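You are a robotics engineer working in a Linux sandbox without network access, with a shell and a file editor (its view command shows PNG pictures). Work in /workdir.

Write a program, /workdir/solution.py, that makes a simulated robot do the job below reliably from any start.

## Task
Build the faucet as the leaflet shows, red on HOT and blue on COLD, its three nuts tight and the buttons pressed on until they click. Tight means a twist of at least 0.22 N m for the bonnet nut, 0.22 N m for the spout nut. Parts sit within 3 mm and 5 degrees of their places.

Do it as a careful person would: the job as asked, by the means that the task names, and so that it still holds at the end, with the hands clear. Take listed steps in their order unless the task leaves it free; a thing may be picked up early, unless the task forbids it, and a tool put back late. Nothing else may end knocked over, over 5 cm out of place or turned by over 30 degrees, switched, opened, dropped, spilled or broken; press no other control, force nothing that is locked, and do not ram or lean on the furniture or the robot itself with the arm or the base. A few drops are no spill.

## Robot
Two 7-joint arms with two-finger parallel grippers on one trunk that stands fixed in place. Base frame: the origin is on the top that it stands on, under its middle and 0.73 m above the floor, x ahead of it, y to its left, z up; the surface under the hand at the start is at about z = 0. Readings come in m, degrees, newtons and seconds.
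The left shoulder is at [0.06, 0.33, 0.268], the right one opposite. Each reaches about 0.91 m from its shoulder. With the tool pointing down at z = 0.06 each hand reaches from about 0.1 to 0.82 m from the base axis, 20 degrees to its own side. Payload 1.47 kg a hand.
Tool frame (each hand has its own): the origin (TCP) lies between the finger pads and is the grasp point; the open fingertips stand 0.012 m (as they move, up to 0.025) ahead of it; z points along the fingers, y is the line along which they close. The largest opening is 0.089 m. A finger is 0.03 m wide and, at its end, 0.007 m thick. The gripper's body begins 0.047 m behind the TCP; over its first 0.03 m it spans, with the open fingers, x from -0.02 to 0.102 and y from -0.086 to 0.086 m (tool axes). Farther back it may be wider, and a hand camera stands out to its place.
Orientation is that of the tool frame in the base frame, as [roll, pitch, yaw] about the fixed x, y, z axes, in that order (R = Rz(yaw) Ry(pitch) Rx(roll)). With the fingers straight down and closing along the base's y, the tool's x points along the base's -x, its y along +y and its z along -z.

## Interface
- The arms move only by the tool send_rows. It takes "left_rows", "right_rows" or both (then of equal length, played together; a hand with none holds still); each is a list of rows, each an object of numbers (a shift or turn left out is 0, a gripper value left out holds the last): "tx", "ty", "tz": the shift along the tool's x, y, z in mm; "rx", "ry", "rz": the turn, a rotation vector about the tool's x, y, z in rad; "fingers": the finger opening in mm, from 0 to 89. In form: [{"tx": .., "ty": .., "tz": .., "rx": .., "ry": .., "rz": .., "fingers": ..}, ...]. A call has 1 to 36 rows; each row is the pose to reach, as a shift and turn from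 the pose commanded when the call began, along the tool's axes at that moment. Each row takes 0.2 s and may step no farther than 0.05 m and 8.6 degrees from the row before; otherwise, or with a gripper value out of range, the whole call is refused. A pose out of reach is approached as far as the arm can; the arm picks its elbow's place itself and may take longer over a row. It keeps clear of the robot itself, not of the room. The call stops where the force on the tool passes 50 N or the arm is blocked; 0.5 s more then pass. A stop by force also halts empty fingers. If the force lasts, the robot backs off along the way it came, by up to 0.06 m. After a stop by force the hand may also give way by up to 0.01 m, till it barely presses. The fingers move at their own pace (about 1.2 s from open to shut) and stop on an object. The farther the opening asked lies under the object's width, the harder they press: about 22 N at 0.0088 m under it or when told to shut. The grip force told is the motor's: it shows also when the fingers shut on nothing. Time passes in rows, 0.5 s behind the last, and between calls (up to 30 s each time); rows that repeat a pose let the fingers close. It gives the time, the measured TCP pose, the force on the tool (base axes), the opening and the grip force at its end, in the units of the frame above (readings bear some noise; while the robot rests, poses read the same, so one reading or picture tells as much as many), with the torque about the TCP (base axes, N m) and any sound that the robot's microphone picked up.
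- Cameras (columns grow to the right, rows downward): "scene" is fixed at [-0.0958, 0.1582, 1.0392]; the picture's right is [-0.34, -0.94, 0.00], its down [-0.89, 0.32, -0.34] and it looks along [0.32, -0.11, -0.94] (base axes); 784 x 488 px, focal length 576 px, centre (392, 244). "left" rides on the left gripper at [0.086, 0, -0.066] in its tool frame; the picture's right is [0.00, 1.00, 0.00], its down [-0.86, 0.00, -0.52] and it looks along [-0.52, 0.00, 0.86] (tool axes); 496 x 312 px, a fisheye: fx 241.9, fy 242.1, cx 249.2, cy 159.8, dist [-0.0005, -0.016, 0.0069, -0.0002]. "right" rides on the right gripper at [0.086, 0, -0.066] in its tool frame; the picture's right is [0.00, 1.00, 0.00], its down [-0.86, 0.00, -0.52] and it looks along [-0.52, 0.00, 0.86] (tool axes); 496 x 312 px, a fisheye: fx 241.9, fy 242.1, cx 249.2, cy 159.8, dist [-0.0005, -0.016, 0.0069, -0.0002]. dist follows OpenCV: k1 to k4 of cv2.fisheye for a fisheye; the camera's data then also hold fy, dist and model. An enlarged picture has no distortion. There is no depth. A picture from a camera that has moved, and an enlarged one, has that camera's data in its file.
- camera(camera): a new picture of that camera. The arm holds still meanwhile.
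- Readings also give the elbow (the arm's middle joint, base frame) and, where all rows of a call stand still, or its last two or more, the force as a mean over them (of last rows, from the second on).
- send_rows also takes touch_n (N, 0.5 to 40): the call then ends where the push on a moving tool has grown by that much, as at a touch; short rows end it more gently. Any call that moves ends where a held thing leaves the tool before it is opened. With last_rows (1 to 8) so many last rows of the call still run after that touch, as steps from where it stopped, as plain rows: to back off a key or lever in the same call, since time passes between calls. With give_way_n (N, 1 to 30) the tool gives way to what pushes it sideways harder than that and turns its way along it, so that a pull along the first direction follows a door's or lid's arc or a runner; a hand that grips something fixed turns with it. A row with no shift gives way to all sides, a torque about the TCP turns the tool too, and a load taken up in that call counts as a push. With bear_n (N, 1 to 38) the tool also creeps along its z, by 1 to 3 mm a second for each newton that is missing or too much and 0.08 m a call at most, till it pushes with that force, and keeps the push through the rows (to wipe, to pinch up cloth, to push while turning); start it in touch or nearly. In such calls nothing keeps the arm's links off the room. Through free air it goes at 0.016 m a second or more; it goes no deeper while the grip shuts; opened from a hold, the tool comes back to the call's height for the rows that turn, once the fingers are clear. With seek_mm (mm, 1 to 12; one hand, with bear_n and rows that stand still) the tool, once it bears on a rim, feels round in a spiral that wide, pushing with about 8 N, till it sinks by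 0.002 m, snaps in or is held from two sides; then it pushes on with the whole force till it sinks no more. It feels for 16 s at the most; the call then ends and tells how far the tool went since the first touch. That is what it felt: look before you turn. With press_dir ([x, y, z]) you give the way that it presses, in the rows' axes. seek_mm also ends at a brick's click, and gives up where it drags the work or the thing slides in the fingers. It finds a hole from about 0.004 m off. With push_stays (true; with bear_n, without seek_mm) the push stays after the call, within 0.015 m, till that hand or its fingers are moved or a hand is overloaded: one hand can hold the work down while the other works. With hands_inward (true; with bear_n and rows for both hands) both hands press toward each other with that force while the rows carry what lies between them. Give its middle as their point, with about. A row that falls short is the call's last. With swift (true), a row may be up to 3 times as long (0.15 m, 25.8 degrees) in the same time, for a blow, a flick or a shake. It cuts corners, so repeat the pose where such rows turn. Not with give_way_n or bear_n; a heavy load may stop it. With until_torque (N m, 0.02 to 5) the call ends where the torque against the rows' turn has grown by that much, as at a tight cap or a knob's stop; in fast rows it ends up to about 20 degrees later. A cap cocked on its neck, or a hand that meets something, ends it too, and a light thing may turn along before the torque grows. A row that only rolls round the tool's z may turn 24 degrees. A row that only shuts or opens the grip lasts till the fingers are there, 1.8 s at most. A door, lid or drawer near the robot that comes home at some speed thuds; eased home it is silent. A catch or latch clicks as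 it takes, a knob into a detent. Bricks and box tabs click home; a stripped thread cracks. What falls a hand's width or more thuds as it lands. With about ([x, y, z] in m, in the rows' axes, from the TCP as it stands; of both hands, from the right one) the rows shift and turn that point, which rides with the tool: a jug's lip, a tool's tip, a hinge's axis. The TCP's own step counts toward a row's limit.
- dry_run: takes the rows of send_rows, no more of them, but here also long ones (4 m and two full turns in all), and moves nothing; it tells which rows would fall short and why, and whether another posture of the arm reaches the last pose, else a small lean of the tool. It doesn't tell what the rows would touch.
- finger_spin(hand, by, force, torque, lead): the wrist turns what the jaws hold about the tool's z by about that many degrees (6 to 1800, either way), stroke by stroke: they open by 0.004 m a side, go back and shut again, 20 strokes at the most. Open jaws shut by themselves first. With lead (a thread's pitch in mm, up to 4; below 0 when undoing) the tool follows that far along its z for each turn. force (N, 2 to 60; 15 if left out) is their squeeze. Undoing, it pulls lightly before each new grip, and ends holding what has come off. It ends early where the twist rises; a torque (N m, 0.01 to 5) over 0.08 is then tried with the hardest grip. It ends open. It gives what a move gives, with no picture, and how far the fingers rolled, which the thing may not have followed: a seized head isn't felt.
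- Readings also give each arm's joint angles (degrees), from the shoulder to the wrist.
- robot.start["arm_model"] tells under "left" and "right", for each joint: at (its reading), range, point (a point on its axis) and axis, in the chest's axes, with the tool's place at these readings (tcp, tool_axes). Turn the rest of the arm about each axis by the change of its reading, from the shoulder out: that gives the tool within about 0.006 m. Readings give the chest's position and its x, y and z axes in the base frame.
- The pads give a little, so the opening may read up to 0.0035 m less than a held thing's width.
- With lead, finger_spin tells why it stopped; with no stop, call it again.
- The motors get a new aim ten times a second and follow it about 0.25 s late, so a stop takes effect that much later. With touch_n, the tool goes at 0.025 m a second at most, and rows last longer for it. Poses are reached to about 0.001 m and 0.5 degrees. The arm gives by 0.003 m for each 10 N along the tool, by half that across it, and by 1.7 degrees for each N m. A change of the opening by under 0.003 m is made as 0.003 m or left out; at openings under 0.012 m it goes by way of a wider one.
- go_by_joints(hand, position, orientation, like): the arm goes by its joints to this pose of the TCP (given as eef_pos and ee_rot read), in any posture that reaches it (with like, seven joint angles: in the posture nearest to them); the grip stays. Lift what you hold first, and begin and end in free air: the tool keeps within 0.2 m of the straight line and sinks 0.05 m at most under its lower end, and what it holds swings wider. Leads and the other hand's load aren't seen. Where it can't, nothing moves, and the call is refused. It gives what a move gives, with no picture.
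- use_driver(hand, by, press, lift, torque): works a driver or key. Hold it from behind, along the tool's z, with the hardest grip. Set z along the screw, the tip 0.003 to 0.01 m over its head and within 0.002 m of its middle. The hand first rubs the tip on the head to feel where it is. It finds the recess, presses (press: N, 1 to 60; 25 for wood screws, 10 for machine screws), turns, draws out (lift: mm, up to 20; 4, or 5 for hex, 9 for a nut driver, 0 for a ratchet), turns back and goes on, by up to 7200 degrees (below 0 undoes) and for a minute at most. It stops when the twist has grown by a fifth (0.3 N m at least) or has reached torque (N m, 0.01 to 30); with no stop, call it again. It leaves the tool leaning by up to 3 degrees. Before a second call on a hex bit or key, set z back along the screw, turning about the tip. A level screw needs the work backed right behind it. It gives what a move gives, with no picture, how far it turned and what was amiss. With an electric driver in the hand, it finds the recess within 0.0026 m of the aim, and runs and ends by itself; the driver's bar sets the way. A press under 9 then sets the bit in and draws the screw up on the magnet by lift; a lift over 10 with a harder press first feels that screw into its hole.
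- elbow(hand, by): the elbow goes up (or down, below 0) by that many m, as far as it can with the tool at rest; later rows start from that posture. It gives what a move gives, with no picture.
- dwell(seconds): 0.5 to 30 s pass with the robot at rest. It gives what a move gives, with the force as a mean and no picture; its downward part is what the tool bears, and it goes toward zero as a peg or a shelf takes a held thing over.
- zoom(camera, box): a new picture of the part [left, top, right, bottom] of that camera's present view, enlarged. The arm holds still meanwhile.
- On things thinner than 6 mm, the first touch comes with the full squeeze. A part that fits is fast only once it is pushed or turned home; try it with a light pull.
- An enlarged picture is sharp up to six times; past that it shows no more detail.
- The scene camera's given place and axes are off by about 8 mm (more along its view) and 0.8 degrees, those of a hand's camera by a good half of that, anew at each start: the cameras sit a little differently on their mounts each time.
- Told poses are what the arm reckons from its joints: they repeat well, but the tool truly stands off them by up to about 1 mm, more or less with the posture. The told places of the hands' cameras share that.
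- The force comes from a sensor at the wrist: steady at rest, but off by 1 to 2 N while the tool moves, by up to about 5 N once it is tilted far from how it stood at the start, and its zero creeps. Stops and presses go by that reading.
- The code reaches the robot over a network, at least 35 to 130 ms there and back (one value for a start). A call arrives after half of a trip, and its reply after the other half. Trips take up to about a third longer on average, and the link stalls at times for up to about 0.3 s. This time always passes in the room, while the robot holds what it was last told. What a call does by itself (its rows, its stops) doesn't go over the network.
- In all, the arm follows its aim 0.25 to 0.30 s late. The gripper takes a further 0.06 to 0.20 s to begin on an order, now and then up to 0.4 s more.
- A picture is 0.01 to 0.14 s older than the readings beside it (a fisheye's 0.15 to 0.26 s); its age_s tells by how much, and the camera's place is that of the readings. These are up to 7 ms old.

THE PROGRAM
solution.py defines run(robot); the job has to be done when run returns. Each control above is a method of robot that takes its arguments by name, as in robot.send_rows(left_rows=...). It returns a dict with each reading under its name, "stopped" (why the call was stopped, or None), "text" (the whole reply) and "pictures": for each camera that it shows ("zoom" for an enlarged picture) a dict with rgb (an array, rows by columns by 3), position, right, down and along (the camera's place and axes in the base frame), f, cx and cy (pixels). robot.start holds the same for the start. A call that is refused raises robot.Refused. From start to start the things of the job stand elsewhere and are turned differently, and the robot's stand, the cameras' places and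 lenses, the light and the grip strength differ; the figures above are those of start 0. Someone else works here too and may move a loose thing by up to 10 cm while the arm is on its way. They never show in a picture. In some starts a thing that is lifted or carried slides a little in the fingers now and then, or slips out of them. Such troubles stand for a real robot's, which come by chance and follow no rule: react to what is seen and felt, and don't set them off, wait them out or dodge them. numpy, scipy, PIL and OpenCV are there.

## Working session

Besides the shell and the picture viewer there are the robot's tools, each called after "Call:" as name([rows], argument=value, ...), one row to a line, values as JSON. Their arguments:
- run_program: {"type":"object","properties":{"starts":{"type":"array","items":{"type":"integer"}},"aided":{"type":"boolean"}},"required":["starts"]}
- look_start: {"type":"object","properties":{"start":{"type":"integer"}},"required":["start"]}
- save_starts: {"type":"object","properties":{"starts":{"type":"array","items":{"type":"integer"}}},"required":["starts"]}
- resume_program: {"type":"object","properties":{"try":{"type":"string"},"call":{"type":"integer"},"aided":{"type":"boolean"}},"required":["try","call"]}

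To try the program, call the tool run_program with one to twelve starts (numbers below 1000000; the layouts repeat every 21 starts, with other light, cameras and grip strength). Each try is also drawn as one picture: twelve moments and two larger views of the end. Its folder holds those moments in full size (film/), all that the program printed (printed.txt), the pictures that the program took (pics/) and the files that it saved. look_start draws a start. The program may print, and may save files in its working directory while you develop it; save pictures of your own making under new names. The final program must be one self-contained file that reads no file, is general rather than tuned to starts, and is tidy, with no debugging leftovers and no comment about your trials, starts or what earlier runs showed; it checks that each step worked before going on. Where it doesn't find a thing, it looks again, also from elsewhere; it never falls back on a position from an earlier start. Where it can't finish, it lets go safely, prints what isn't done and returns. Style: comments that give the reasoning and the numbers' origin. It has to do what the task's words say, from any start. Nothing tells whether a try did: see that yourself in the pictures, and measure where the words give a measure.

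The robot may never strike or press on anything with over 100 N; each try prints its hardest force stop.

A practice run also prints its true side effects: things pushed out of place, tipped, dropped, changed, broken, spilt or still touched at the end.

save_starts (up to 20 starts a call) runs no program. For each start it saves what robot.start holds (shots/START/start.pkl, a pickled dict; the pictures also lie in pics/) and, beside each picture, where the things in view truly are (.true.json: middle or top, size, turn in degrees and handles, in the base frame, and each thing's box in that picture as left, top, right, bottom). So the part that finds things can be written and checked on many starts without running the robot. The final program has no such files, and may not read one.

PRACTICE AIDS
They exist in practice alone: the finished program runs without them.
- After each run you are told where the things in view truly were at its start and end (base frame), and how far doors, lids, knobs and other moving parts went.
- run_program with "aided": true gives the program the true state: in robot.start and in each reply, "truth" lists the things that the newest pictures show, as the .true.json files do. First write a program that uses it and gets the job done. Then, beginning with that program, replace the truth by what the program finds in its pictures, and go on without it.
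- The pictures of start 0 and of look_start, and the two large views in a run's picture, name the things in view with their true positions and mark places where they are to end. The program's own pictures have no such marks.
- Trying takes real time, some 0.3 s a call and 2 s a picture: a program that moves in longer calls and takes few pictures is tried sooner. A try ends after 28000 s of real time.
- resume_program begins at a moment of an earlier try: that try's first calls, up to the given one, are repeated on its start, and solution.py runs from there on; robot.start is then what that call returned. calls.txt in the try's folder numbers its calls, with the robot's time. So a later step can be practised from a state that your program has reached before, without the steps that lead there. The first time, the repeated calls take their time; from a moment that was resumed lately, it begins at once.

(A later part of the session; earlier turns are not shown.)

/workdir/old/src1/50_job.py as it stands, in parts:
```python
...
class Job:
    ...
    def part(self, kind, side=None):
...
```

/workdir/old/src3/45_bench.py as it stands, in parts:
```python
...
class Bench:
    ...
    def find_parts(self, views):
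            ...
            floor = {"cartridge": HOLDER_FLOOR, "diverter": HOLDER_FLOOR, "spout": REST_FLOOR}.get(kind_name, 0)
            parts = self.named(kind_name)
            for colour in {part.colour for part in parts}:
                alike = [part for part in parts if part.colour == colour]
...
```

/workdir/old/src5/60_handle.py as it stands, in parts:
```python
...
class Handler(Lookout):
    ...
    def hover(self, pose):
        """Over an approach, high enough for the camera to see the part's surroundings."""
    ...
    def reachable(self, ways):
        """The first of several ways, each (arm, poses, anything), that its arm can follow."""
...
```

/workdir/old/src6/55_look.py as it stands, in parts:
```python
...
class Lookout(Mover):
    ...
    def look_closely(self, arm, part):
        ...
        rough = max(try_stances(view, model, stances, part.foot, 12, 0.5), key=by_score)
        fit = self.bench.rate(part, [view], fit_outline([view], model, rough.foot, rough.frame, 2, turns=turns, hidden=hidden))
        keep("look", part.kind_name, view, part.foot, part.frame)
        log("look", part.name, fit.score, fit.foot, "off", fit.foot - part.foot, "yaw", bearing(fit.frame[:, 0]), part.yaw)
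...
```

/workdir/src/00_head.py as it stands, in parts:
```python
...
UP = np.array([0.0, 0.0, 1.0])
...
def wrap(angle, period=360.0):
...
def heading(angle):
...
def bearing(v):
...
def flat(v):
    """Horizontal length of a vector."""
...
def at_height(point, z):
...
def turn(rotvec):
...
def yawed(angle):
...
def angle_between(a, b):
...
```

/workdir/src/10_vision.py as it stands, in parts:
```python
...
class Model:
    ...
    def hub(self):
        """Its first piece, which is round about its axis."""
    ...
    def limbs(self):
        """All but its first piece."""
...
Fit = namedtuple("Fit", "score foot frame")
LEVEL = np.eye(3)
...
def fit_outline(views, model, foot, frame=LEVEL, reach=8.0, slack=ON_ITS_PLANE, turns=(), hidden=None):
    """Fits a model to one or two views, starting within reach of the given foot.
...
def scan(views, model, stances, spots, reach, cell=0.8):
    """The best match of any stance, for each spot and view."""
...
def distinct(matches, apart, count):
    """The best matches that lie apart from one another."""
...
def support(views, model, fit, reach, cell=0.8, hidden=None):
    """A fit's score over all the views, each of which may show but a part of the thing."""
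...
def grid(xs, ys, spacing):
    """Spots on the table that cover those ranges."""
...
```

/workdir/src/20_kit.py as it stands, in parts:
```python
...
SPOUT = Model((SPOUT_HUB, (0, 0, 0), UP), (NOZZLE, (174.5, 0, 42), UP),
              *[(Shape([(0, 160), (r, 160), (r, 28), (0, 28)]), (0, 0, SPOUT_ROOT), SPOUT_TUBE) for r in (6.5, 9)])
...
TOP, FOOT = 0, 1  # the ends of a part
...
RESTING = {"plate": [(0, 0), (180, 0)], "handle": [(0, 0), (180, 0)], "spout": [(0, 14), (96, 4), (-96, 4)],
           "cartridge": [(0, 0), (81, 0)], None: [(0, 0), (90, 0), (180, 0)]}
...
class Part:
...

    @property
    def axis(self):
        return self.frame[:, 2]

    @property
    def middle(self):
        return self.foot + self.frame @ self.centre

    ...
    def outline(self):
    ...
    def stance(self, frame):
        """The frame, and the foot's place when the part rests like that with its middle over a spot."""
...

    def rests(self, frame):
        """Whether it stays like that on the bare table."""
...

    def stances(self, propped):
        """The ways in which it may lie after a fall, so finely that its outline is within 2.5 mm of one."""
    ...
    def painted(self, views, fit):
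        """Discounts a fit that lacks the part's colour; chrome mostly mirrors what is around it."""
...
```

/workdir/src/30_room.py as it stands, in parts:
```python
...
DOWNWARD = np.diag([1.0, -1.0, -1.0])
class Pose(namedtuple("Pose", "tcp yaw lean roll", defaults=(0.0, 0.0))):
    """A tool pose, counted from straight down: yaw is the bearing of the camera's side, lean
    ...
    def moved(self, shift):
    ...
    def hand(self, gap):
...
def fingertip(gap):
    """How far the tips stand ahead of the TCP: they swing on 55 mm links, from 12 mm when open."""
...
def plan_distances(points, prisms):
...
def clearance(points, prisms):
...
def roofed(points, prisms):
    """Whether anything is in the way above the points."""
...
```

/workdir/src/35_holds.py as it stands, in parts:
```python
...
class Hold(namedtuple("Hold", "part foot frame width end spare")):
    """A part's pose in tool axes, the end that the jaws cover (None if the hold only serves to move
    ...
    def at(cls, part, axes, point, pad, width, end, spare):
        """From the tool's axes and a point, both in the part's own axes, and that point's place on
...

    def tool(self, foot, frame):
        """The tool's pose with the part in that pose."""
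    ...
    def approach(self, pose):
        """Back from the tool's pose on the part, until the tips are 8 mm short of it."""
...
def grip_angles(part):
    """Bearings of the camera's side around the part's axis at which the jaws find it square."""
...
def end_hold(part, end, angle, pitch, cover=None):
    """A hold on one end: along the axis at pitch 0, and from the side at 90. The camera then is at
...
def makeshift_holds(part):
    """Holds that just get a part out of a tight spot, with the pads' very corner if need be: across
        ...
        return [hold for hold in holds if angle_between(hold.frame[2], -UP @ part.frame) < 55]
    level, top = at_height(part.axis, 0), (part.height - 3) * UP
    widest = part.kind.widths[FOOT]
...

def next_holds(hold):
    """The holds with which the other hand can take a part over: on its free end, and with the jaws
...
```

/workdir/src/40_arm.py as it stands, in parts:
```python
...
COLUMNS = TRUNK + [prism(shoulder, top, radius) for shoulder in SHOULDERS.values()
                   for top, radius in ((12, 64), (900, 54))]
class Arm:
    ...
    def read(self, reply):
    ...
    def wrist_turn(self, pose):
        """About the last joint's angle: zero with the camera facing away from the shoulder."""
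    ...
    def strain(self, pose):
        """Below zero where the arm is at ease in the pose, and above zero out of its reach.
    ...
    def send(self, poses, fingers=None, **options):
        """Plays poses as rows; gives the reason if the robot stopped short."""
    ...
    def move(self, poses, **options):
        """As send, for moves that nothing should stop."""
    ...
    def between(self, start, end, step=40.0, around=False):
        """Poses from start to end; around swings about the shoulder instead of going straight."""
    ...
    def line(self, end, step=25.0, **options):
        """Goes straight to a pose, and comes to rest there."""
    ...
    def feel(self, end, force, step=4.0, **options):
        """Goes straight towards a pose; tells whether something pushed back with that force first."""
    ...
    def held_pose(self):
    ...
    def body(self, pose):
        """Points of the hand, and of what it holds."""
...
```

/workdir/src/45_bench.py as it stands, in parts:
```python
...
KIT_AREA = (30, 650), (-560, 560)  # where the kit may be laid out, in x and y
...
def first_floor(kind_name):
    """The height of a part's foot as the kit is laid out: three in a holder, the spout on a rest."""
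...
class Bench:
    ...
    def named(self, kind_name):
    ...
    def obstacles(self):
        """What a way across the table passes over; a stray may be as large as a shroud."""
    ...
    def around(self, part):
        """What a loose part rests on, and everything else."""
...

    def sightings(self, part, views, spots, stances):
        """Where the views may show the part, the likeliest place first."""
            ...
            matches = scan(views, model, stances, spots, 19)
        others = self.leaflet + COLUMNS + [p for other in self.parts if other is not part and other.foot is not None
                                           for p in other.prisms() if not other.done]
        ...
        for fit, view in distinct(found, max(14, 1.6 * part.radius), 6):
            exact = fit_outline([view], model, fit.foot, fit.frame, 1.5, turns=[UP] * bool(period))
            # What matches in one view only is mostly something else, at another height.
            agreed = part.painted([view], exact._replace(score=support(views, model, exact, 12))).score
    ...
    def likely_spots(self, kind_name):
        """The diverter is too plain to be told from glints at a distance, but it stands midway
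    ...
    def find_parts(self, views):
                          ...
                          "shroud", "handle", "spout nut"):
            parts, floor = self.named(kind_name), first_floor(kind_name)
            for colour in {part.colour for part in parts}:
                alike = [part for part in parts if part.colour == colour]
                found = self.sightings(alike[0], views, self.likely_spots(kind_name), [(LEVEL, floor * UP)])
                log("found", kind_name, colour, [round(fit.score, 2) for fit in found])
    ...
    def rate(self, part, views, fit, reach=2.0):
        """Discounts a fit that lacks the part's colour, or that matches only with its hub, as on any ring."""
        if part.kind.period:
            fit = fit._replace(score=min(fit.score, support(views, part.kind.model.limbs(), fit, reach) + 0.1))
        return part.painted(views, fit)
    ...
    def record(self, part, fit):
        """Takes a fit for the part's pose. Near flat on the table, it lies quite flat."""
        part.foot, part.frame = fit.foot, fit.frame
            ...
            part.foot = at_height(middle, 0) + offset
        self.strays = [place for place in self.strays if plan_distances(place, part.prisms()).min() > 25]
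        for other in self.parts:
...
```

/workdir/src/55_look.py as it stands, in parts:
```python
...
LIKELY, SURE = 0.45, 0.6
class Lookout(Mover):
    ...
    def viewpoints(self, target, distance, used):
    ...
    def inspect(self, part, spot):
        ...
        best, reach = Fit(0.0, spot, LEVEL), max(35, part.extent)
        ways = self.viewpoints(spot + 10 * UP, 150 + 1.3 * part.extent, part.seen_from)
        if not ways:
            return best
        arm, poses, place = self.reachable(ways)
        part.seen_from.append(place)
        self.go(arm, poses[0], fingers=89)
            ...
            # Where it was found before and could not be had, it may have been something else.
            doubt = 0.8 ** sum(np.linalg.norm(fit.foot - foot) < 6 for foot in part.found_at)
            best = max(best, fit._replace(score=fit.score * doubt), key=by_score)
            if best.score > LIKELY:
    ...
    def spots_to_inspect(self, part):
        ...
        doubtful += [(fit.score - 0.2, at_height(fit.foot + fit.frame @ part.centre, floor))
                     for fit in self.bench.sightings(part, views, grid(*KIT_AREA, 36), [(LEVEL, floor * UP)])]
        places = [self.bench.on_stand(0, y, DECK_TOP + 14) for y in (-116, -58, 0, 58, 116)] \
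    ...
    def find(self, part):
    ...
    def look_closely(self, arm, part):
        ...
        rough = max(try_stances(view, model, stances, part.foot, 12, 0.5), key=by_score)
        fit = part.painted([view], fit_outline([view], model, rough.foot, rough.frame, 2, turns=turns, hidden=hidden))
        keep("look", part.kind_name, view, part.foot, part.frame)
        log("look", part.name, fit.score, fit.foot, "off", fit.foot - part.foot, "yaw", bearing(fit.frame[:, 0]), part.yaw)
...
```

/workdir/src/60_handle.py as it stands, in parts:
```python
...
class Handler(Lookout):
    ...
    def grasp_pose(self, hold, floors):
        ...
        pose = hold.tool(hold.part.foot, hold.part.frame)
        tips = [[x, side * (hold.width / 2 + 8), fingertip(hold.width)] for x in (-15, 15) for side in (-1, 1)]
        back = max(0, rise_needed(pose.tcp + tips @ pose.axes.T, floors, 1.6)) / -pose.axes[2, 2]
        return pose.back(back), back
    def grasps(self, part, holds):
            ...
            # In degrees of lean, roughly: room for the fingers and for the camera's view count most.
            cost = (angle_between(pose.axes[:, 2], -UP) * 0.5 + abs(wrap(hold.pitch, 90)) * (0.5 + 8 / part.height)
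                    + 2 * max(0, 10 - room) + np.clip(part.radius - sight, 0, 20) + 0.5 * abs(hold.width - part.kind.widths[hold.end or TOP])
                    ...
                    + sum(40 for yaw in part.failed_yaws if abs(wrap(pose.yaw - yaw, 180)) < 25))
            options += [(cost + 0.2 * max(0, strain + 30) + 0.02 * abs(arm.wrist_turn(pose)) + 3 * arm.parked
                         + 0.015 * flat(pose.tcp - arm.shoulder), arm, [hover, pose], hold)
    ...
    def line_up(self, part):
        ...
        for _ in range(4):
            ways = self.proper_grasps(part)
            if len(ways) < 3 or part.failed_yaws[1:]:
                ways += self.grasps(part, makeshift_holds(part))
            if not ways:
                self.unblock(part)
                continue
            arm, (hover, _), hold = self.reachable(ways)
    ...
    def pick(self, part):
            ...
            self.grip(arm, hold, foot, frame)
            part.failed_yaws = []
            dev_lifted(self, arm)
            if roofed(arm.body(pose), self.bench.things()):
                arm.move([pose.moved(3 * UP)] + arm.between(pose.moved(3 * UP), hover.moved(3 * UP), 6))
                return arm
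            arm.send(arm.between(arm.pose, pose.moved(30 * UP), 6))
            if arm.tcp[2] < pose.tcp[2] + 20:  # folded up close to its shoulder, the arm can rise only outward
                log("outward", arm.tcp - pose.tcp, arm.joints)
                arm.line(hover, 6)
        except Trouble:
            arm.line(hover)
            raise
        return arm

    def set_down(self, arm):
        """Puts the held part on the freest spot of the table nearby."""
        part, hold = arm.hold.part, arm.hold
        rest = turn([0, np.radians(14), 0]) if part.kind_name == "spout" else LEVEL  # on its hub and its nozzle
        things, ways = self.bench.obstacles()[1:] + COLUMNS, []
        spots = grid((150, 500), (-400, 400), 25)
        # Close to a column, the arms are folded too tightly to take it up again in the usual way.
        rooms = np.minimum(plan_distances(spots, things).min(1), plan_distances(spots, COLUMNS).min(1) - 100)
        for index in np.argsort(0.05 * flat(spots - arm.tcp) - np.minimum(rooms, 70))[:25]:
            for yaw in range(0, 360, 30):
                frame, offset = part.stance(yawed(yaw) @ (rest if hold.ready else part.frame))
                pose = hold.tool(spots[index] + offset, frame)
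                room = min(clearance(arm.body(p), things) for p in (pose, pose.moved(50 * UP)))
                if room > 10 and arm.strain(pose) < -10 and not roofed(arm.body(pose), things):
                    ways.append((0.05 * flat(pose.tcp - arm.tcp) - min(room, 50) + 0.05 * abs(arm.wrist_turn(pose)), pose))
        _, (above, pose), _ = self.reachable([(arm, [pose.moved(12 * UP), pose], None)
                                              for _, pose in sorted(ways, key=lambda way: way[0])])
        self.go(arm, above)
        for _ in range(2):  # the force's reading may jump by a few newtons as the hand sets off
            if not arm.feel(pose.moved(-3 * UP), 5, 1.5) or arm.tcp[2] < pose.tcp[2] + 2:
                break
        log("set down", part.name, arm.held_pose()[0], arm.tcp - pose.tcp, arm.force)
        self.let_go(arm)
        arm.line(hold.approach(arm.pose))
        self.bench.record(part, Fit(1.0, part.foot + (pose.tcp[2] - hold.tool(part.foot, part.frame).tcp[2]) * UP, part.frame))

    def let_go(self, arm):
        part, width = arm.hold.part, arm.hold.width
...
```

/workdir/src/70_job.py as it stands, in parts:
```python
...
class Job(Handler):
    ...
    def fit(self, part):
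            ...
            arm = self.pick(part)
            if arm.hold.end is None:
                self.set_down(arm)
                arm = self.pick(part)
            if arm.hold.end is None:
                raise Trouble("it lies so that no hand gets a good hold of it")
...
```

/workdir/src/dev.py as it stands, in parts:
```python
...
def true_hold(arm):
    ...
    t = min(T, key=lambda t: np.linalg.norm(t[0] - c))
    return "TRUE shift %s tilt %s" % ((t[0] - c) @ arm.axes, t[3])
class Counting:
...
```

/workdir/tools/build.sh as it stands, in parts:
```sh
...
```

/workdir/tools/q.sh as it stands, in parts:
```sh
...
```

```bash
cd /workdir && tools/q.sh 041_start111 "hot handle" | tail -9; grep -h "in hand.*handle\|lowered.*handle" runs/041*/log.txt | sed -E 's/^\[[0-9]* [0-9]*s\] //; s/  */ /g; s/(hot|cold) handle //; s/force \[[^]]*\]//' | cut -c1-110 | paste - - | sed 's/TRUE shift//g; s/in hand//; s/lowered/ ->/' | cut -c1-170; python3 tools/t52.py 041 | grep -v plate
```

```text
420 in hand 0.58 shift [-0 0.5 0.2] gap 43 TRUE shift [0.7 -0.8 -0.6] tilt 0
422 lowered [-1.3 -0.6 139] force [0 1.2 0] (45 -0.50 0.20) TRUE shift [-0.5 -0.6 -3.8] tilt 12
423 reply (the right tool went since the first touch: [-0.0001, -0.0005, -0.0002] stopped in row 2 (right hand): it sank and bears again, or is held f
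423 sought [-1.3 -0.6 139] force [-0.2 0.2 0.1]
425 lowered [-1.2 -0.5 138] force [-0.1 -0.3 0.5] (45 0.60 0.50) TRUE shift [0.2 -1.4 -2.2] tilt 8
426 reply (the right tool went since the first touch: [-0.0001, 0.0001, -0.0022] stopped in row 2 (right hand): it sank and bears again, or is held fr
426 sought [-1.2 -0.7 136] force [0 -0.2 0.1]
428 lowered [-0.9 -0.5 127] force [2.9 4 -0.3] (44 0.50 0) TRUE shift [0.7 -0.8 -1.3] tilt 3
432 on post 0.59 [-1.4 -1 -0.8] best (0.59 [359 50 126]) yaw 90 (([359 52 135] 127 -89 0) ([487 251 8] 0 -22 0))
 0.58 shift [-0.4 -0.1 0.1] gap 42.50  [-0.3 1. 0.3] tilt 0	 -> [ 0.3 -0.4 127.6]  (-44.90 0.20 0.20)  [-0.3 1.4 0.6] tilt 1
 0.67 shift [-1.2 0.1 -0.1] gap 42.50  [-0.8 1.9 0. ] tilt 0	 -> [ 0. -0.3 127. ]  (-44.80 0.10 0.20)  [-0.7 1.7 -0. ] tilt 0
 0.54 shift [-0.8 0.3 0.3] gap 42.40  [ 0. -0.6 0.3] tilt 0	 -> [ 0.2 -0.2 127.2]  (-44.80 0.20 0.10)  [-0.3 -1.1 0.2] tilt 0
 0.64 shift [-0.9 0.1 0.4] gap 42.40  [-1.4 -0.8 0.3] tilt 0	 -> [ 0.4 -0.2 127.3]  (-134.90 -0.10 0.00)  [-1.3 0.5 0.3] tilt 0
 0.53 shift [-0.2 0.6 0. ] gap 44.00  [ 0.5 1.3 -0.1] tilt 0	 -> [ 0.4 0.7 126.8]  (-44.80 -0.00 0.10)  [ 0.4 1.2 -0.2] tilt 0
 0.68 shift [0.2 0.7 0.6] gap 43.60  [ 0.8 0.4 -0.5] tilt 0	 -> [ -0.2 -0.3 126.5]  (-44.80 -0.00 0.00)  [ 0.5 1. -0.5] tilt 0
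 0.60 shift [-0. 0.3 0.7] gap 43.70  [-0.1 -0.4 0. ] tilt 0	 -> [ -0.3 0.1 126.8]  (-44.80 0.10 -0.00)  [-0.5 -0.9 -0.2] tilt 1
 0.70 shift [-0. 0.2 0.4] gap 43.70  [-0.7 -1.6 0.5] tilt 0	 -> [ -0.8 -0.5 127.3]  (-44.90 -0.10 -0.10)  [-0.6 -1.5 0.3] tilt 0
 0.53 shift [0.2 1. 0.7] gap 44.10  [1.3 1.1 0.1] tilt 0	 -> [ 0.7 0.7 127.3]  (-44.90 0.00 0.10)  [0.8 2.4 0.2] tilt 0
 0.57 shift [-0.1 -0.1 0.2] gap 43.70  [ 0.4 0.9 -0.5] tilt 0	 -> [ 0.2 -0.1 127.3]  (-45.19 -15.90 -0.10)  [0.1 0.8 0.3] tilt 1
 0.58 shift [-0. 0.5 0.2] gap 43.90  [ 0.7 -0.8 -0.6] tilt 0	 -> [ -1.3 -0.6 139.2]  (45.20 -0.50 0.20)  [-0.5 -0.6 -3.8] tilt 12
 -> [ -1.2 -0.5 138.7]  (45.40 0.60 0.50)  [ 0.2 -1.4 -2.2] tilt 8	lowered [ -0.9 -0.5 127.6]  (44.80 0.50 0.00)  [ 0.7 -0.8 -1.3] tilt 3
 0.64 shift [0.7 1.1 1.2] gap 43.90  [ 0.9 -0.7 -0.5] tilt 0	 -> [ -0.3 1.1 126.7]  (-45.20 0.00 -0.10)  [ 0.4 -0.5 -0.3] tilt 0
 0.61 shift [-0.7 -0.1 0.5] gap 42.50  [-0.3 1.4 -0.3] tilt 0	 -> [ 0.2 0.1 126.8]  (45.00 0.20 0.00)  [-0.7 1.4 -0.2] tilt 0
 0.64 shift [-0.9 0.5 0.5] gap 42.50  [-0.3 -0.5 0.4] tilt 1	 -> [ -0.5 -0.5 127.2]  (-45.20 0.10 0.00)  [-0.5 -0.4 0.2] tilt 1
spout s106:320 0.67/0.46 | s107:309 0.52/0.25 | s107:338 0.60/0.49 | s108:332 0.70/0.46 | s109:300 0.70/0.56 | s110:341 0.73/0.46 | s111:292 0.71/0.68 | s112:298 0.69/0.56
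handle s106:456 0.67/0.62 | s106:473 0.57/0.57 | s106:487 0.69/0.60 | s107:427 0.64/0.59 | s107:444 0.64/0.64 | s107:461 0.66/0.66 | s107:471 0.66/0.59 | s108:419 0.70/0.59 | s108:436 0.62/0.61 | s109:388 0.74/0.63 | s109:406 0.70/0.60 | s110:454 0.72/0.64 | s110:471 0.56/0.56 | s111:375 0.67/0.62 | s111:394 0.61/0.61 | s111:413 0.69/0.68 | s111:438 0.68/0.61 | s112:382 0.68/0.62 | s112:402 0.77/0.70
```

```bash
cd /workdir && python3 - <<'E'
exec(open('tools/sub.py').read())
sub('45_bench.py','''        if part.kind.period:
            fit = fit._replace(score=min(''','''        if part.kind_name in ("spout", "handle"):
            fit = fit._replace(score=min(''')
sub('55_look.py','''        fit = part.painted([view], fit_outline([view], model, rough.foot, rough.frame, 2, turns=turns, hidden=hidden))
''','''        fit = self.bench.rate(part, [view], fit_outline([view], model, rough.foot, rough.frame, 2, turns=turns, hidden=hidden))
''')
E
cat > tools/t57.py <<'E'
"""survey: spout yaw by all views"""
exec(open('/workdir/tools/why.py').read().split("if __name__")[0])
for run in sorted(glob.glob('/workdir/runs/041_*')):
    run=run.split('/')[-1]; job=job_of(run,min(int(f.split('_')[-1][:-4]) for f in glob.glob('/workdir/runs/%s/state_*.pkl'%run)))
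    V=[v for vs in job.first_views.values() for v in vs]; p=part_of(job,'spout'); t=time.time()
    yaws=np.arange(0,360,3); S=np.array([support(V,SPOUT.limbs(),Fit(0,p.foot,yawed(y)),5) for y in yaws])
    k=S.argmax(); far=abs(wrap(yaws-yaws[k]))>20
    _print(run,'survey yaw %.0f'%p.yaw,'best %d %.2f'%(yaws[k],S[k]),'next %d %.2f'%(yaws[far][S[far].argmax()],S[far].max()),'%.0fs'%(time.time()-t),[l[-24:].strip() for l in open('/workdir/runs/%s/log.txt'%run) if 'found spout chrome' in l or 'found spout ' in l][:1])
E
python3 tools/t57.py
```

```text
041_start106 survey yaw 180 best 180 0.52 next 201 0.14 4s ['60 0.50 0.41 0.03 0.02)']
041_start107 survey yaw -87 best 171 0.50 next 213 0.21 4s ['e (0.45 0.39 0.00 0.00)']
041_start108 survey yaw -168 best 195 0.56 next 222 0.24 4s ['e (0.60 0.40 0.40 0.00)']
041_start109 survey yaw 180 best 180 0.54 next 222 0.22 4s ['63 0.46 0.31 0.05 0.00)']
041_start110 survey yaw -164 best 195 0.61 next 216 0.15 3s ['46 0.34 0.00 0.00 0.00)']
041_start111 survey yaw 180 best 180 0.55 next 204 0.15 4s ['e (0.62 0.37 0.35 0.00)']
041_start112 survey yaw -180 best 180 0.55 next 201 0.17 4s ['61 0.39 0.31 0.00 0.00)']
041_start113 survey yaw -171 best 189 0.50 next 234 0.23 3s ['61 0.48 0.29 0.00 0.00)']
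```

```bash
cd /workdir && python3 -c "import scipy; print(scipy.__version__)" && python3 - <<'E'
exec(open('tools/sub.py').read())
sub('45_bench.py','''            exact = fit_outline([view], model, fit.foot, fit.frame, 1.5, turns=[UP] * bool(period))
''','''            if part.kind_name == "spout":  # the view of its hub may not show its tube
                fit = max((fit._replace(frame=yawed(yaw)) for yaw in range(0, 360, 4)),
                          key=lambda fit: support(views, model.limbs(), fit, 6))
            exact = fit_outline([view], model, fit.foot, fit.frame, 1.5, turns=[UP] * bool(period))
''')
# one stance only
cut('45_bench.py','    def sightings(self, part, views, spots, stances):','        others = self.leaflet + COLUMNS + [p for','''    def sightings(self, part, views, spots):
        """Where the views may show the part standing as it does in the kit, the likeliest place first."""
        model, period, offset = part.kind.model, part.kind.period, first_floor(part.kind_name) * UP
        matches = scan(views, model.hub(), [(LEVEL, offset)], spots, 19)
        if period:  # it is enough to look for its turn where its round middle shows
            turned = [(yawed(yaw), offset) for yaw in np.arange(0, period, 3 if period > 90 else 6)]
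            matches = [match for fit, view in distinct(matches, 8, 16)
                       for match in scan([view], model, turned, np.array([fit.foot - offset]), 3)]
''')
sub('45_bench.py','''            parts, floor = self.named(kind_name), first_floor(kind_name)
''','''            parts = self.named(kind_name)
''')
sub('45_bench.py','self.likely_spots(kind_name), [(LEVEL, floor * UP)])','self.likely_spots(kind_name))')
sub('55_look.py','grid(*KIT_AREA, 36), [(LEVEL, floor * UP)])]','grid(*KIT_AREA, 36))]')

# resting stances
cut('20_kit.py','    def rests(self, frame):','    def stances(','''    def settled(self, frame):
        """The nearest frame in which it stays on the bare table."""
        ups = [turn(np.radians([*tip, 0]))[2] for tip in RESTING.get(self.kind_name, RESTING[None])]
        if not self.kind.period:
            ups = [flat(up) * heading(bearing(frame[2])) + up[2] * UP for up in ups]
        up = frame @ max(ups, key=lambda up: up @ frame[2])
        return turn(np.radians(angle_between(up, UP)) * heading(bearing(up) - 90)) @ frame

    def rests(self, frame):
        return angle_between(self.settled(frame)[2], frame[2]) < 6

''')
cut('45_bench.py','        """Takes a fit for the part\'s pose.','        self.strays = [place for','''        """Takes a fit for the part's pose. If it seems about to rest on the table, it does."""
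        part.foot, part.frame = fit.foot, fit.frame
        if part.rests(part.frame) and part.outline()[:, 2].min() < 4:
            middle = part.middle
            part.frame, offset = part.stance(part.settled(part.frame))
            part.foot = at_height(middle, 0) + offset
''')
# closing sweep
sub('60_handle.py','''        tips = [[x, side * (hold.width / 2 + 8), fingertip(hold.width)] for x in (-15, 15) for side in (-1, 1)]
''','''        tips = [[x, side * (hold.width / 2 + y), fingertip(hold.width)]
                for x in (-15, -5, 5, 15) for y in (0, 8) for side in (-1, 1)]
''')
E
cat > tools/t58.py <<'E'
exec(open('/workdir/tools/why.py').read().split("if __name__")[0])
rng=np.random.default_rng(0)
for n in ('seal','cartridge','spout','handle'):
    p=Part(n,'hot'); out=[]
    for k in range(5):
        f=Rotation.random(random_state=rng).as_matrix(); g=p.settled(f); out.append('%.0f->%.0f(%.0f)'%(angle_between(f[:,2],UP),angle_between(g[:,2],UP),np.degrees(Rotation.from_matrix(g@f.T).magnitude()))+str(p.rests(g))[0])
    _print(n,out,p.rests(LEVEL),p.rests(DOWNWARD))
E
python3 tools/t58.py
```

```text
1.16.1
seal ['31->0(31)T', '44->0(44)T', '133->90(43)T', '116->90(26)T', '59->90(31)T'] True True
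cartridge ['123->81(42)T', '75->81(6)T', '52->81(29)T', '107->81(26)T', '43->81(38)T'] True False
spout ['103->96(67)T', '19->14(33)T', '121->96(57)T', '52->96(46)T', '62->96(34)T'] False False
handle ['69->0(69)T', '23->0(23)T', '147->180(33)T', '55->0(55)T', '60->0(60)T'] True True
```

```bash
cd /workdir && python3 - <<'E'
exec(open('tools/sub.py').read())
cut('35_holds.py','''    level, top = at_height(part.axis, 0), (part.height - 3) * UP''','''def next_holds''','''    level, top, widths = at_height(part.axis, 0), (part.height - 2) * UP, part.kind.widths
    if flat(level) < 0.2:
        end = TOP if part.axis[2] > 0 else FOOT
        grips = [(part.yaw + angle, 3 * UP if end == FOOT else top - UP, end_hold(part, end, angle, 0).width)
                 for angle in grip_angles(part)]
    else:
        across = (2 * UP, widths[FOOT]), (min(part.height / 2, 17) * UP, widths[FOOT]), (top, widths[TOP])
        grips = [(bearing(level) + side, point, width) for side in (90, -90) for point, width in across]
        if part.height * flat(level) + widths[FOOT] * abs(part.axis[2]) < part.height + 8:  # the jaws will level it
            grips += [(bearing(level) + side, part.centre + widths[TOP] / 4 * part.frame[2], part.height) for side in (0, 180)]
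    holds = []
    for (jaws, point, width), lean in product(grips, range(-64, 65, 8)):
        axes = part.frame.T @ Pose(None, jaws + 90, lean).axes
        holds += [Hold.at(part, axes, point, (aside, 10), width, None, 7.5) for aside in (-11, 0, 11) if aside * lean <= 0]
    return holds


''')
sub('35_holds.py','''    def tool(self, foot, frame):''','''    @property
    def awkward(self):
        """Whether the part had better be put down and taken anew. A seal creeps from under the corner of
        the pads, and then goes into its bore askew."""
        return self.end is None or self.part.kind_name == "seal" and self.ready and self.pitch > 28

    def tool(self, foot, frame):''')
sub('20_kit.py','''    def rests(self, frame):
        return angle_between(self.settled(frame)[2], frame[2]) < 6
''','''    def rests(self, frame, within=6):
        return angle_between(self.settled(frame)[2], frame[2]) < within
''')
sub('60_handle.py','''            ways = self.proper_grasps(part)
            if len(ways) < 3 or part.failed_yaws[1:]:
                ways += self.grasps(part, makeshift_holds(part))
''','''            ways = self.proper_grasps(part)
            if part.failed_yaws[1:] or not part.rests(part.frame, 18):  # then a deep grip matters most
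                ways = self.grasps(part, makeshift_holds(part))[:6] + ways
            elif len(ways) < 3:
                ways += self.grasps(part, makeshift_holds(part))
''')
cut('60_handle.py','''            part.failed_yaws = []
            dev_lifted''','''    def let_go(''','''            dev_lifted(self, arm)
            if roofed(arm.body(pose), self.bench.things()):
                arm.move([pose.moved(3 * UP)] + arm.between(pose.moved(3 * UP), hover.moved(3 * UP), 6))
            else:
                arm.send(arm.between(arm.pose, pose.moved(30 * UP), 6))
                if arm.tcp[2] < pose.tcp[2] + 20:  # folded up close to its shoulder, the arm can rise only outward
                    log("outward", arm.tcp - pose.tcp, arm.joints)
                    arm.line(hover, 6)
        except Trouble:
            arm.line(hover)
            raise
        part.failed_yaws = []
        return arm

    def set_down(self, arm):
        """Puts the held part on the freest spot of the table nearby, if possible as it will stay."""
        part, hold = arm.hold.part, arm.hold
        rests = [(0, part.settled(LEVEL))] if hold.ready else [(0, part.settled(part.frame)), (40, part.frame)]
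        things, ways = self.bench.obstacles()[1:] + COLUMNS, []
        spots = grid((150, 500), (-400, 400), 25)
        # Close to a column, the arms are folded too tightly to take it up again in the usual way.
        rooms = np.minimum(plan_distances(spots, things).min(1), plan_distances(spots, COLUMNS).min(1) - 100)
        costs = 0.05 * flat(spots - arm.tcp) - np.minimum(rooms, 70)
        for index, yaw, (cost, rest) in product(np.argsort(costs)[:30], range(0, 360, 30), rests):
            frame, offset = part.stance(yawed(yaw) @ rest)
            pose = hold.tool(spots[index] + offset, frame)
            fall = max(0, 1 - pose.hand(hold.width + 8)[:, 2].min())
            pose = pose.moved(fall * UP)
            room = min(clearance(arm.body(p), things) for p in (pose, pose.moved(50 * UP)))
            if room > 10 and arm.strain(pose) < -10 and not roofed(arm.body(pose), things):
                ways.append((cost + costs[index] + 8 * fall - min(room, 50) + 0.05 * abs(arm.wrist_turn(pose)), pose))
        _, (above, pose), _ = self.reachable([(arm, [pose.moved(12 * UP), pose], None)
                                              for _, pose in sorted(ways, key=lambda way: way[0])])
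        self.go(arm, above)
        for _ in range(2):  # the force's reading may jump by a few newtons as the hand sets off
            if not arm.feel(pose.moved(-3 * UP), 5, 1.5) or arm.tcp[2] < pose.tcp[2] + 2:
                break
        log("set down", part.name, arm.held_pose()[0], arm.tcp - pose.tcp, arm.force)
        self.let_go(arm)
        self.bench.record(part, Fit(1.0, part.foot, part.frame))
        arm.line(hold.approach(arm.pose))

''')
sub('70_job.py','''            if arm.hold.end is None:
                self.set_down(arm)
                arm = self.pick(part)
''','''            if arm.hold.awkward:
                self.empty_hands()
                self.find(part)
                arm = self.pick(part)
''')
sub('55_look.py','''        ways = self.viewpoints(spot + 10 * UP, 150 + 1.3 * part.extent, part.seen_from)
        if not ways:
            return best
        arm, poses, place = self.reachable(ways)
''','''        try:
            arm, poses, place = self.reachable(self.viewpoints(spot + 10 * UP, 150 + 1.3 * part.extent, part.seen_from))
        except Trouble:
            return best
''')
sub('55_look.py','''            doubt = 0.8 ** sum(np.linalg.norm(fit.foot - foot) < 6 for foot in part.found_at)
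''','''            doubt = 0.8 ** sum(fit.score < SURE and np.linalg.norm(fit.foot - foot) < 6 for foot in part.found_at)
''')
E
cat > tools/t54.py <<'E'
exec(open('/workdir/tools/t33.py').read().split("if sys.argv[0]")[0])
def log(*a): _print(*[fmt(x) for x in a])
job=job_at('041s113:175'); p=part_of(job,'hot seal')
for tilt in (20,37,50,60,75,84,90):
  for yaw in (0,100):
    p.frame=yawed(yaw)@turn(np.radians([tilt,0,0])); p.foot=np.array([310.5,102,111])-p.frame@p.centre; t=time.time()
    W=job.grasps(p,makeshift_holds(p)); P=job.proper_grasps(p)
    _print(tilt,len(P),len(W),'%.1fs'%(time.time()-t),[(fmt(q[1][1:3]),h.width,'tips %.1f'%q[1].hand(h.width)[:,2].min(),'%.1f'%job.grasp_pose(h,job.bench.around(p)[0])[1]) for a,q,h in W[:2]])
E
python3 tools/t54.py
```

```text
20 25 26 0.5s [('(90.00 16.00)', 19, 'tips 110.8', '6.1'), ('(-90.00 -16.00)', 19, 'tips 110.8', '6.1')]
20 26 24 0.4s [('(10.00 -16.00)', 19, 'tips 110.8', '6.1'), ('(10.00 -16.00)', 19, 'tips 110.8', '6.1')]
37 4 16 0.2s [('(90.00 24.00)', 19, 'tips 110.8', '7.2'), ('(-90.00 -24.00)', 19, 'tips 110.8', '7.2')]
37 4 16 0.2s [('(10.00 -24.00)', 19, 'tips 110.8', '7.2'), ('(10.00 -24.00)', 19, 'tips 110.8', '7.2')]
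50 6 8 0.1s [('(90.00 -8.00)', 19, 'tips 110.8', '7.1'), ('(-90.00 8.00)', 19, 'tips 110.8', '7.1')]
50 6 8 0.1s [('(10.00 8.00)', 19, 'tips 110.8', '7.1'), ('(10.00 8.00)', 19, 'tips 110.8', '7.1')]
60 4 27 0.3s [('(90.00 0.00)', 19, 'tips 110.8', '7.3'), ('(-90.00 0.00)', 19, 'tips 110.8', '7.3')]
60 4 23 0.2s [('(10.00 -0.00)', 19, 'tips 110.8', '7.3'), ('(10.00 -0.00)', 19, 'tips 110.8', '7.3')]
75 0 23 0.2s [('(0.00 0.00)', 14, 'tips 110.8', '5.1'), ('(0.00 0.00)', 14, 'tips 110.8', '5.1')]
75 0 19 0.2s [('(100.00 0.00)', 14, 'tips 110.8', '5.1'), ('(-80.00 -0.00)', 14, 'tips 110.8', '5.1')]
84 0 23 0.2s [('(0.00 0.00)', 14, 'tips 110.8', '5.1'), ('(0.00 0.00)', 14, 'tips 110.8', '5.1')]
84 0 19 0.2s [('(100.00 -0.00)', 14, 'tips 110.8', '5.1'), ('(-80.00 0.00)', 14, 'tips 110.8', '5.1')]
90 0 23 0.2s [('(0.00 0.00)', 14, 'tips 110.8', '5.1'), ('(0.00 0.00)', 14, 'tips 110.8', '5.1')]
90 0 19 0.2s [('(100.00 -0.00)', 14, 'tips 110.8', '5.1'), ('(-80.00 -0.00)', 14, 'tips 110.8', '5.1')]
```

```bash
cd /workdir && python3 - <<'E'
exec(open('tools/sub.py').read())
cut('60_handle.py','''            cost = (angle_between(pose.axes[:, 2], -UP) * 0.5''','''            options += [(cost + 0.2 * max(0, strain + 30)''','''            cost = (0.5 * angle_between(pose.axes[:, 2], -UP) + 2 * max(0, 10 - room) + np.clip(part.radius - sight, 0, 20)
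                    + sum(40 for yaw in part.failed_yaws if abs(wrap(pose.yaw - yaw, 180)) < 25))
            if hold.end is None:
                cost += 4 * back
            else:  # a hold that is not ready takes a hand-over, or two if it covers the top
                cost += (abs(wrap(hold.pitch, 90)) * (0.5 + 8 / part.height) + 0.5 * abs(hold.width - part.kind.widths[hold.end])
                         + (not hold.ready) * (160 if hold.end == TOP else 100))
''')
E
python3 tools/t54.py | cut -c1-150; tools/build.sh dev_run; cat src/dev_x.py; ls runs/041_start113/state_*; grep -n "=====" runs/041_start113/log.txt | head
```

```text
20 25 26 0.4s [('(90.00 0.00)', 19, 'tips 110.8', '5.1'), ('(-90.00 0.00)', 19, 'tips 110.8', '5.1')]
20 26 24 0.4s [('(10.00 -0.00)', 19, 'tips 110.8', '5.1'), ('(10.00 -0.00)', 19, 'tips 110.8', '5.1')]
37 4 12 0.2s [('(90.00 0.00)', 19, 'tips 110.8', '5.8'), ('(-90.00 0.00)', 19, 'tips 110.8', '5.8')]
37 4 12 0.2s [('(10.00 -0.00)', 19, 'tips 110.8', '5.8'), ('(10.00 -0.00)', 19, 'tips 110.8', '5.8')]
50 6 4 0.1s [('(90.00 0.00)', 19, 'tips 110.8', '6.6'), ('(-90.00 0.00)', 19, 'tips 110.8', '6.6')]
50 6 4 0.1s [('(10.00 0.00)', 19, 'tips 110.8', '6.6'), ('(10.00 0.00)', 19, 'tips 110.8', '6.6')]
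60 4 27 0.2s [('(0.00 0.00)', 14, 'tips 110.8', '5.1'), ('(0.00 0.00)', 14, 'tips 110.8', '5.1')]
60 4 23 0.2s [('(100.00 0.00)', 14, 'tips 110.8', '5.1'), ('(-80.00 0.00)', 14, 'tips 110.8', '5.1')]
75 0 23 0.2s [('(0.00 0.00)', 14, 'tips 110.8', '5.1'), ('(0.00 0.00)', 14, 'tips 110.8', '5.1')]
75 0 19 0.2s [('(100.00 0.00)', 14, 'tips 110.8', '5.1'), ('(-80.00 -0.00)', 14, 'tips 110.8', '5.1')]
84 0 23 0.2s [('(0.00 0.00)', 14, 'tips 110.8', '5.1'), ('(0.00 0.00)', 14, 'tips 110.8', '5.1')]
84 0 19 0.2s [('(100.00 -0.00)', 14, 'tips 110.8', '5.1'), ('(-80.00 0.00)', 14, 'tips 110.8', '5.1')]
90 0 23 0.2s [('(0.00 0.00)', 14, 'tips 110.8', '5.1'), ('(0.00 0.00)', 14, 'tips 110.8', '5.1')]
90 0 19 0.2s [('(100.00 -0.00)', 14, 'tips 110.8', '5.1'), ('(-80.00 -0.00)', 14, 'tips 110.8', '5.1')]

def run(robot):
    robot = Counting(robot); job = Job(robot); L, R = job.arms
    def show(tag, arm): log(tag, arm.name, arm.joints, "elbow", 1000 * np.array(arm.reply[arm.name + "_elbow"]), "tcp", arm.tcp, arm.pose[1:])
    def el(arm, by=0.3):
        try: arm.command("elbow", by=by); show("  elbow %.1f" % by, arm)
        except Trouble as t: log("  elbow refused", t)
    def to(arm, *p):
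        goal = Pose(np.array(p[:3], float), *p[3:])
        try: arm.move(arm.route(goal, job.bench.obstacles()))
        except Trouble as t: log("trouble", t)
        show("went", arm)
    show("start", L); show("start", R); el(L); el(R)
    job.park(R); show("parked", R); el(R)
    for p in [(330, 0, 300, -90), (200, 100, 250, -90), (100, 80, 250, -90), (450, 450, 250, 0), (100, 600, 250, 90), (330, -250, 250, -90), (300, 330, 250, 0)]:
        to(L, *p); el(L)
    to(L, 330, 0, 300, -90, 0); to(L, 330, 0, 280, -90, 85); el(L); to(L, 330, 0, 300, -90, 0); el(L)
    to(L, 330, 0, 280, -45, 60, 60); el(L); to(L, 330, 0, 300, -90, 0); el(L)
    to(L, 330, 0, 280, 0, 0, 85); el(L); to(L, 330, 0, 300, -90, 0); el(L)
    to(L, 330, 0, 280, 0, 0, -85); el(L); to(L, 330, 0, 300, -90, 0); el(L)
    el(L, -0.1); to(L, 400, 300, 300, 0); to(L, 330, 0, 300, -90); to(L, 400, 300, 300, 0); to(L, 330, 0, 300, -90); el(L)
    job.park(L); show("parked", L); el(L)
runs/041_start113/state_108.pkl
runs/041_start113/state_1131.pkl
runs/041_start113/state_126.pkl
runs/041_start113/state_144.pkl
runs/041_start113/state_163.pkl
runs/041_start113/state_189.pkl
runs/041_start113/state_224.pkl
runs/041_start113/state_547.pkl
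runs/041_start113/state_581.pkl
runs/041_start113/state_646.pkl
runs/041_start113/state_726.pkl
runs/041_start113/state_876.pkl
52:[108 133s] ===== plate cpu 106.82
59:[126 192s] ===== diverter cpu 108.21
66:[144 221s] ===== hot seal cpu 109.50
77:[163 258s] ===== hot seal cpu 110.05
87:[189 300s] ===== hot seal cpu 114.68
99:[224 346s] ===== hot seal cpu 124.75
212:[547 777s] ===== hot seal cpu 207.38
222:[581 823s] ===== hot seal cpu 217.27
252:[646 914s] ===== hot seal cpu 234.65
287:[726 1023s] ===== hot seal cpu 255.54
```

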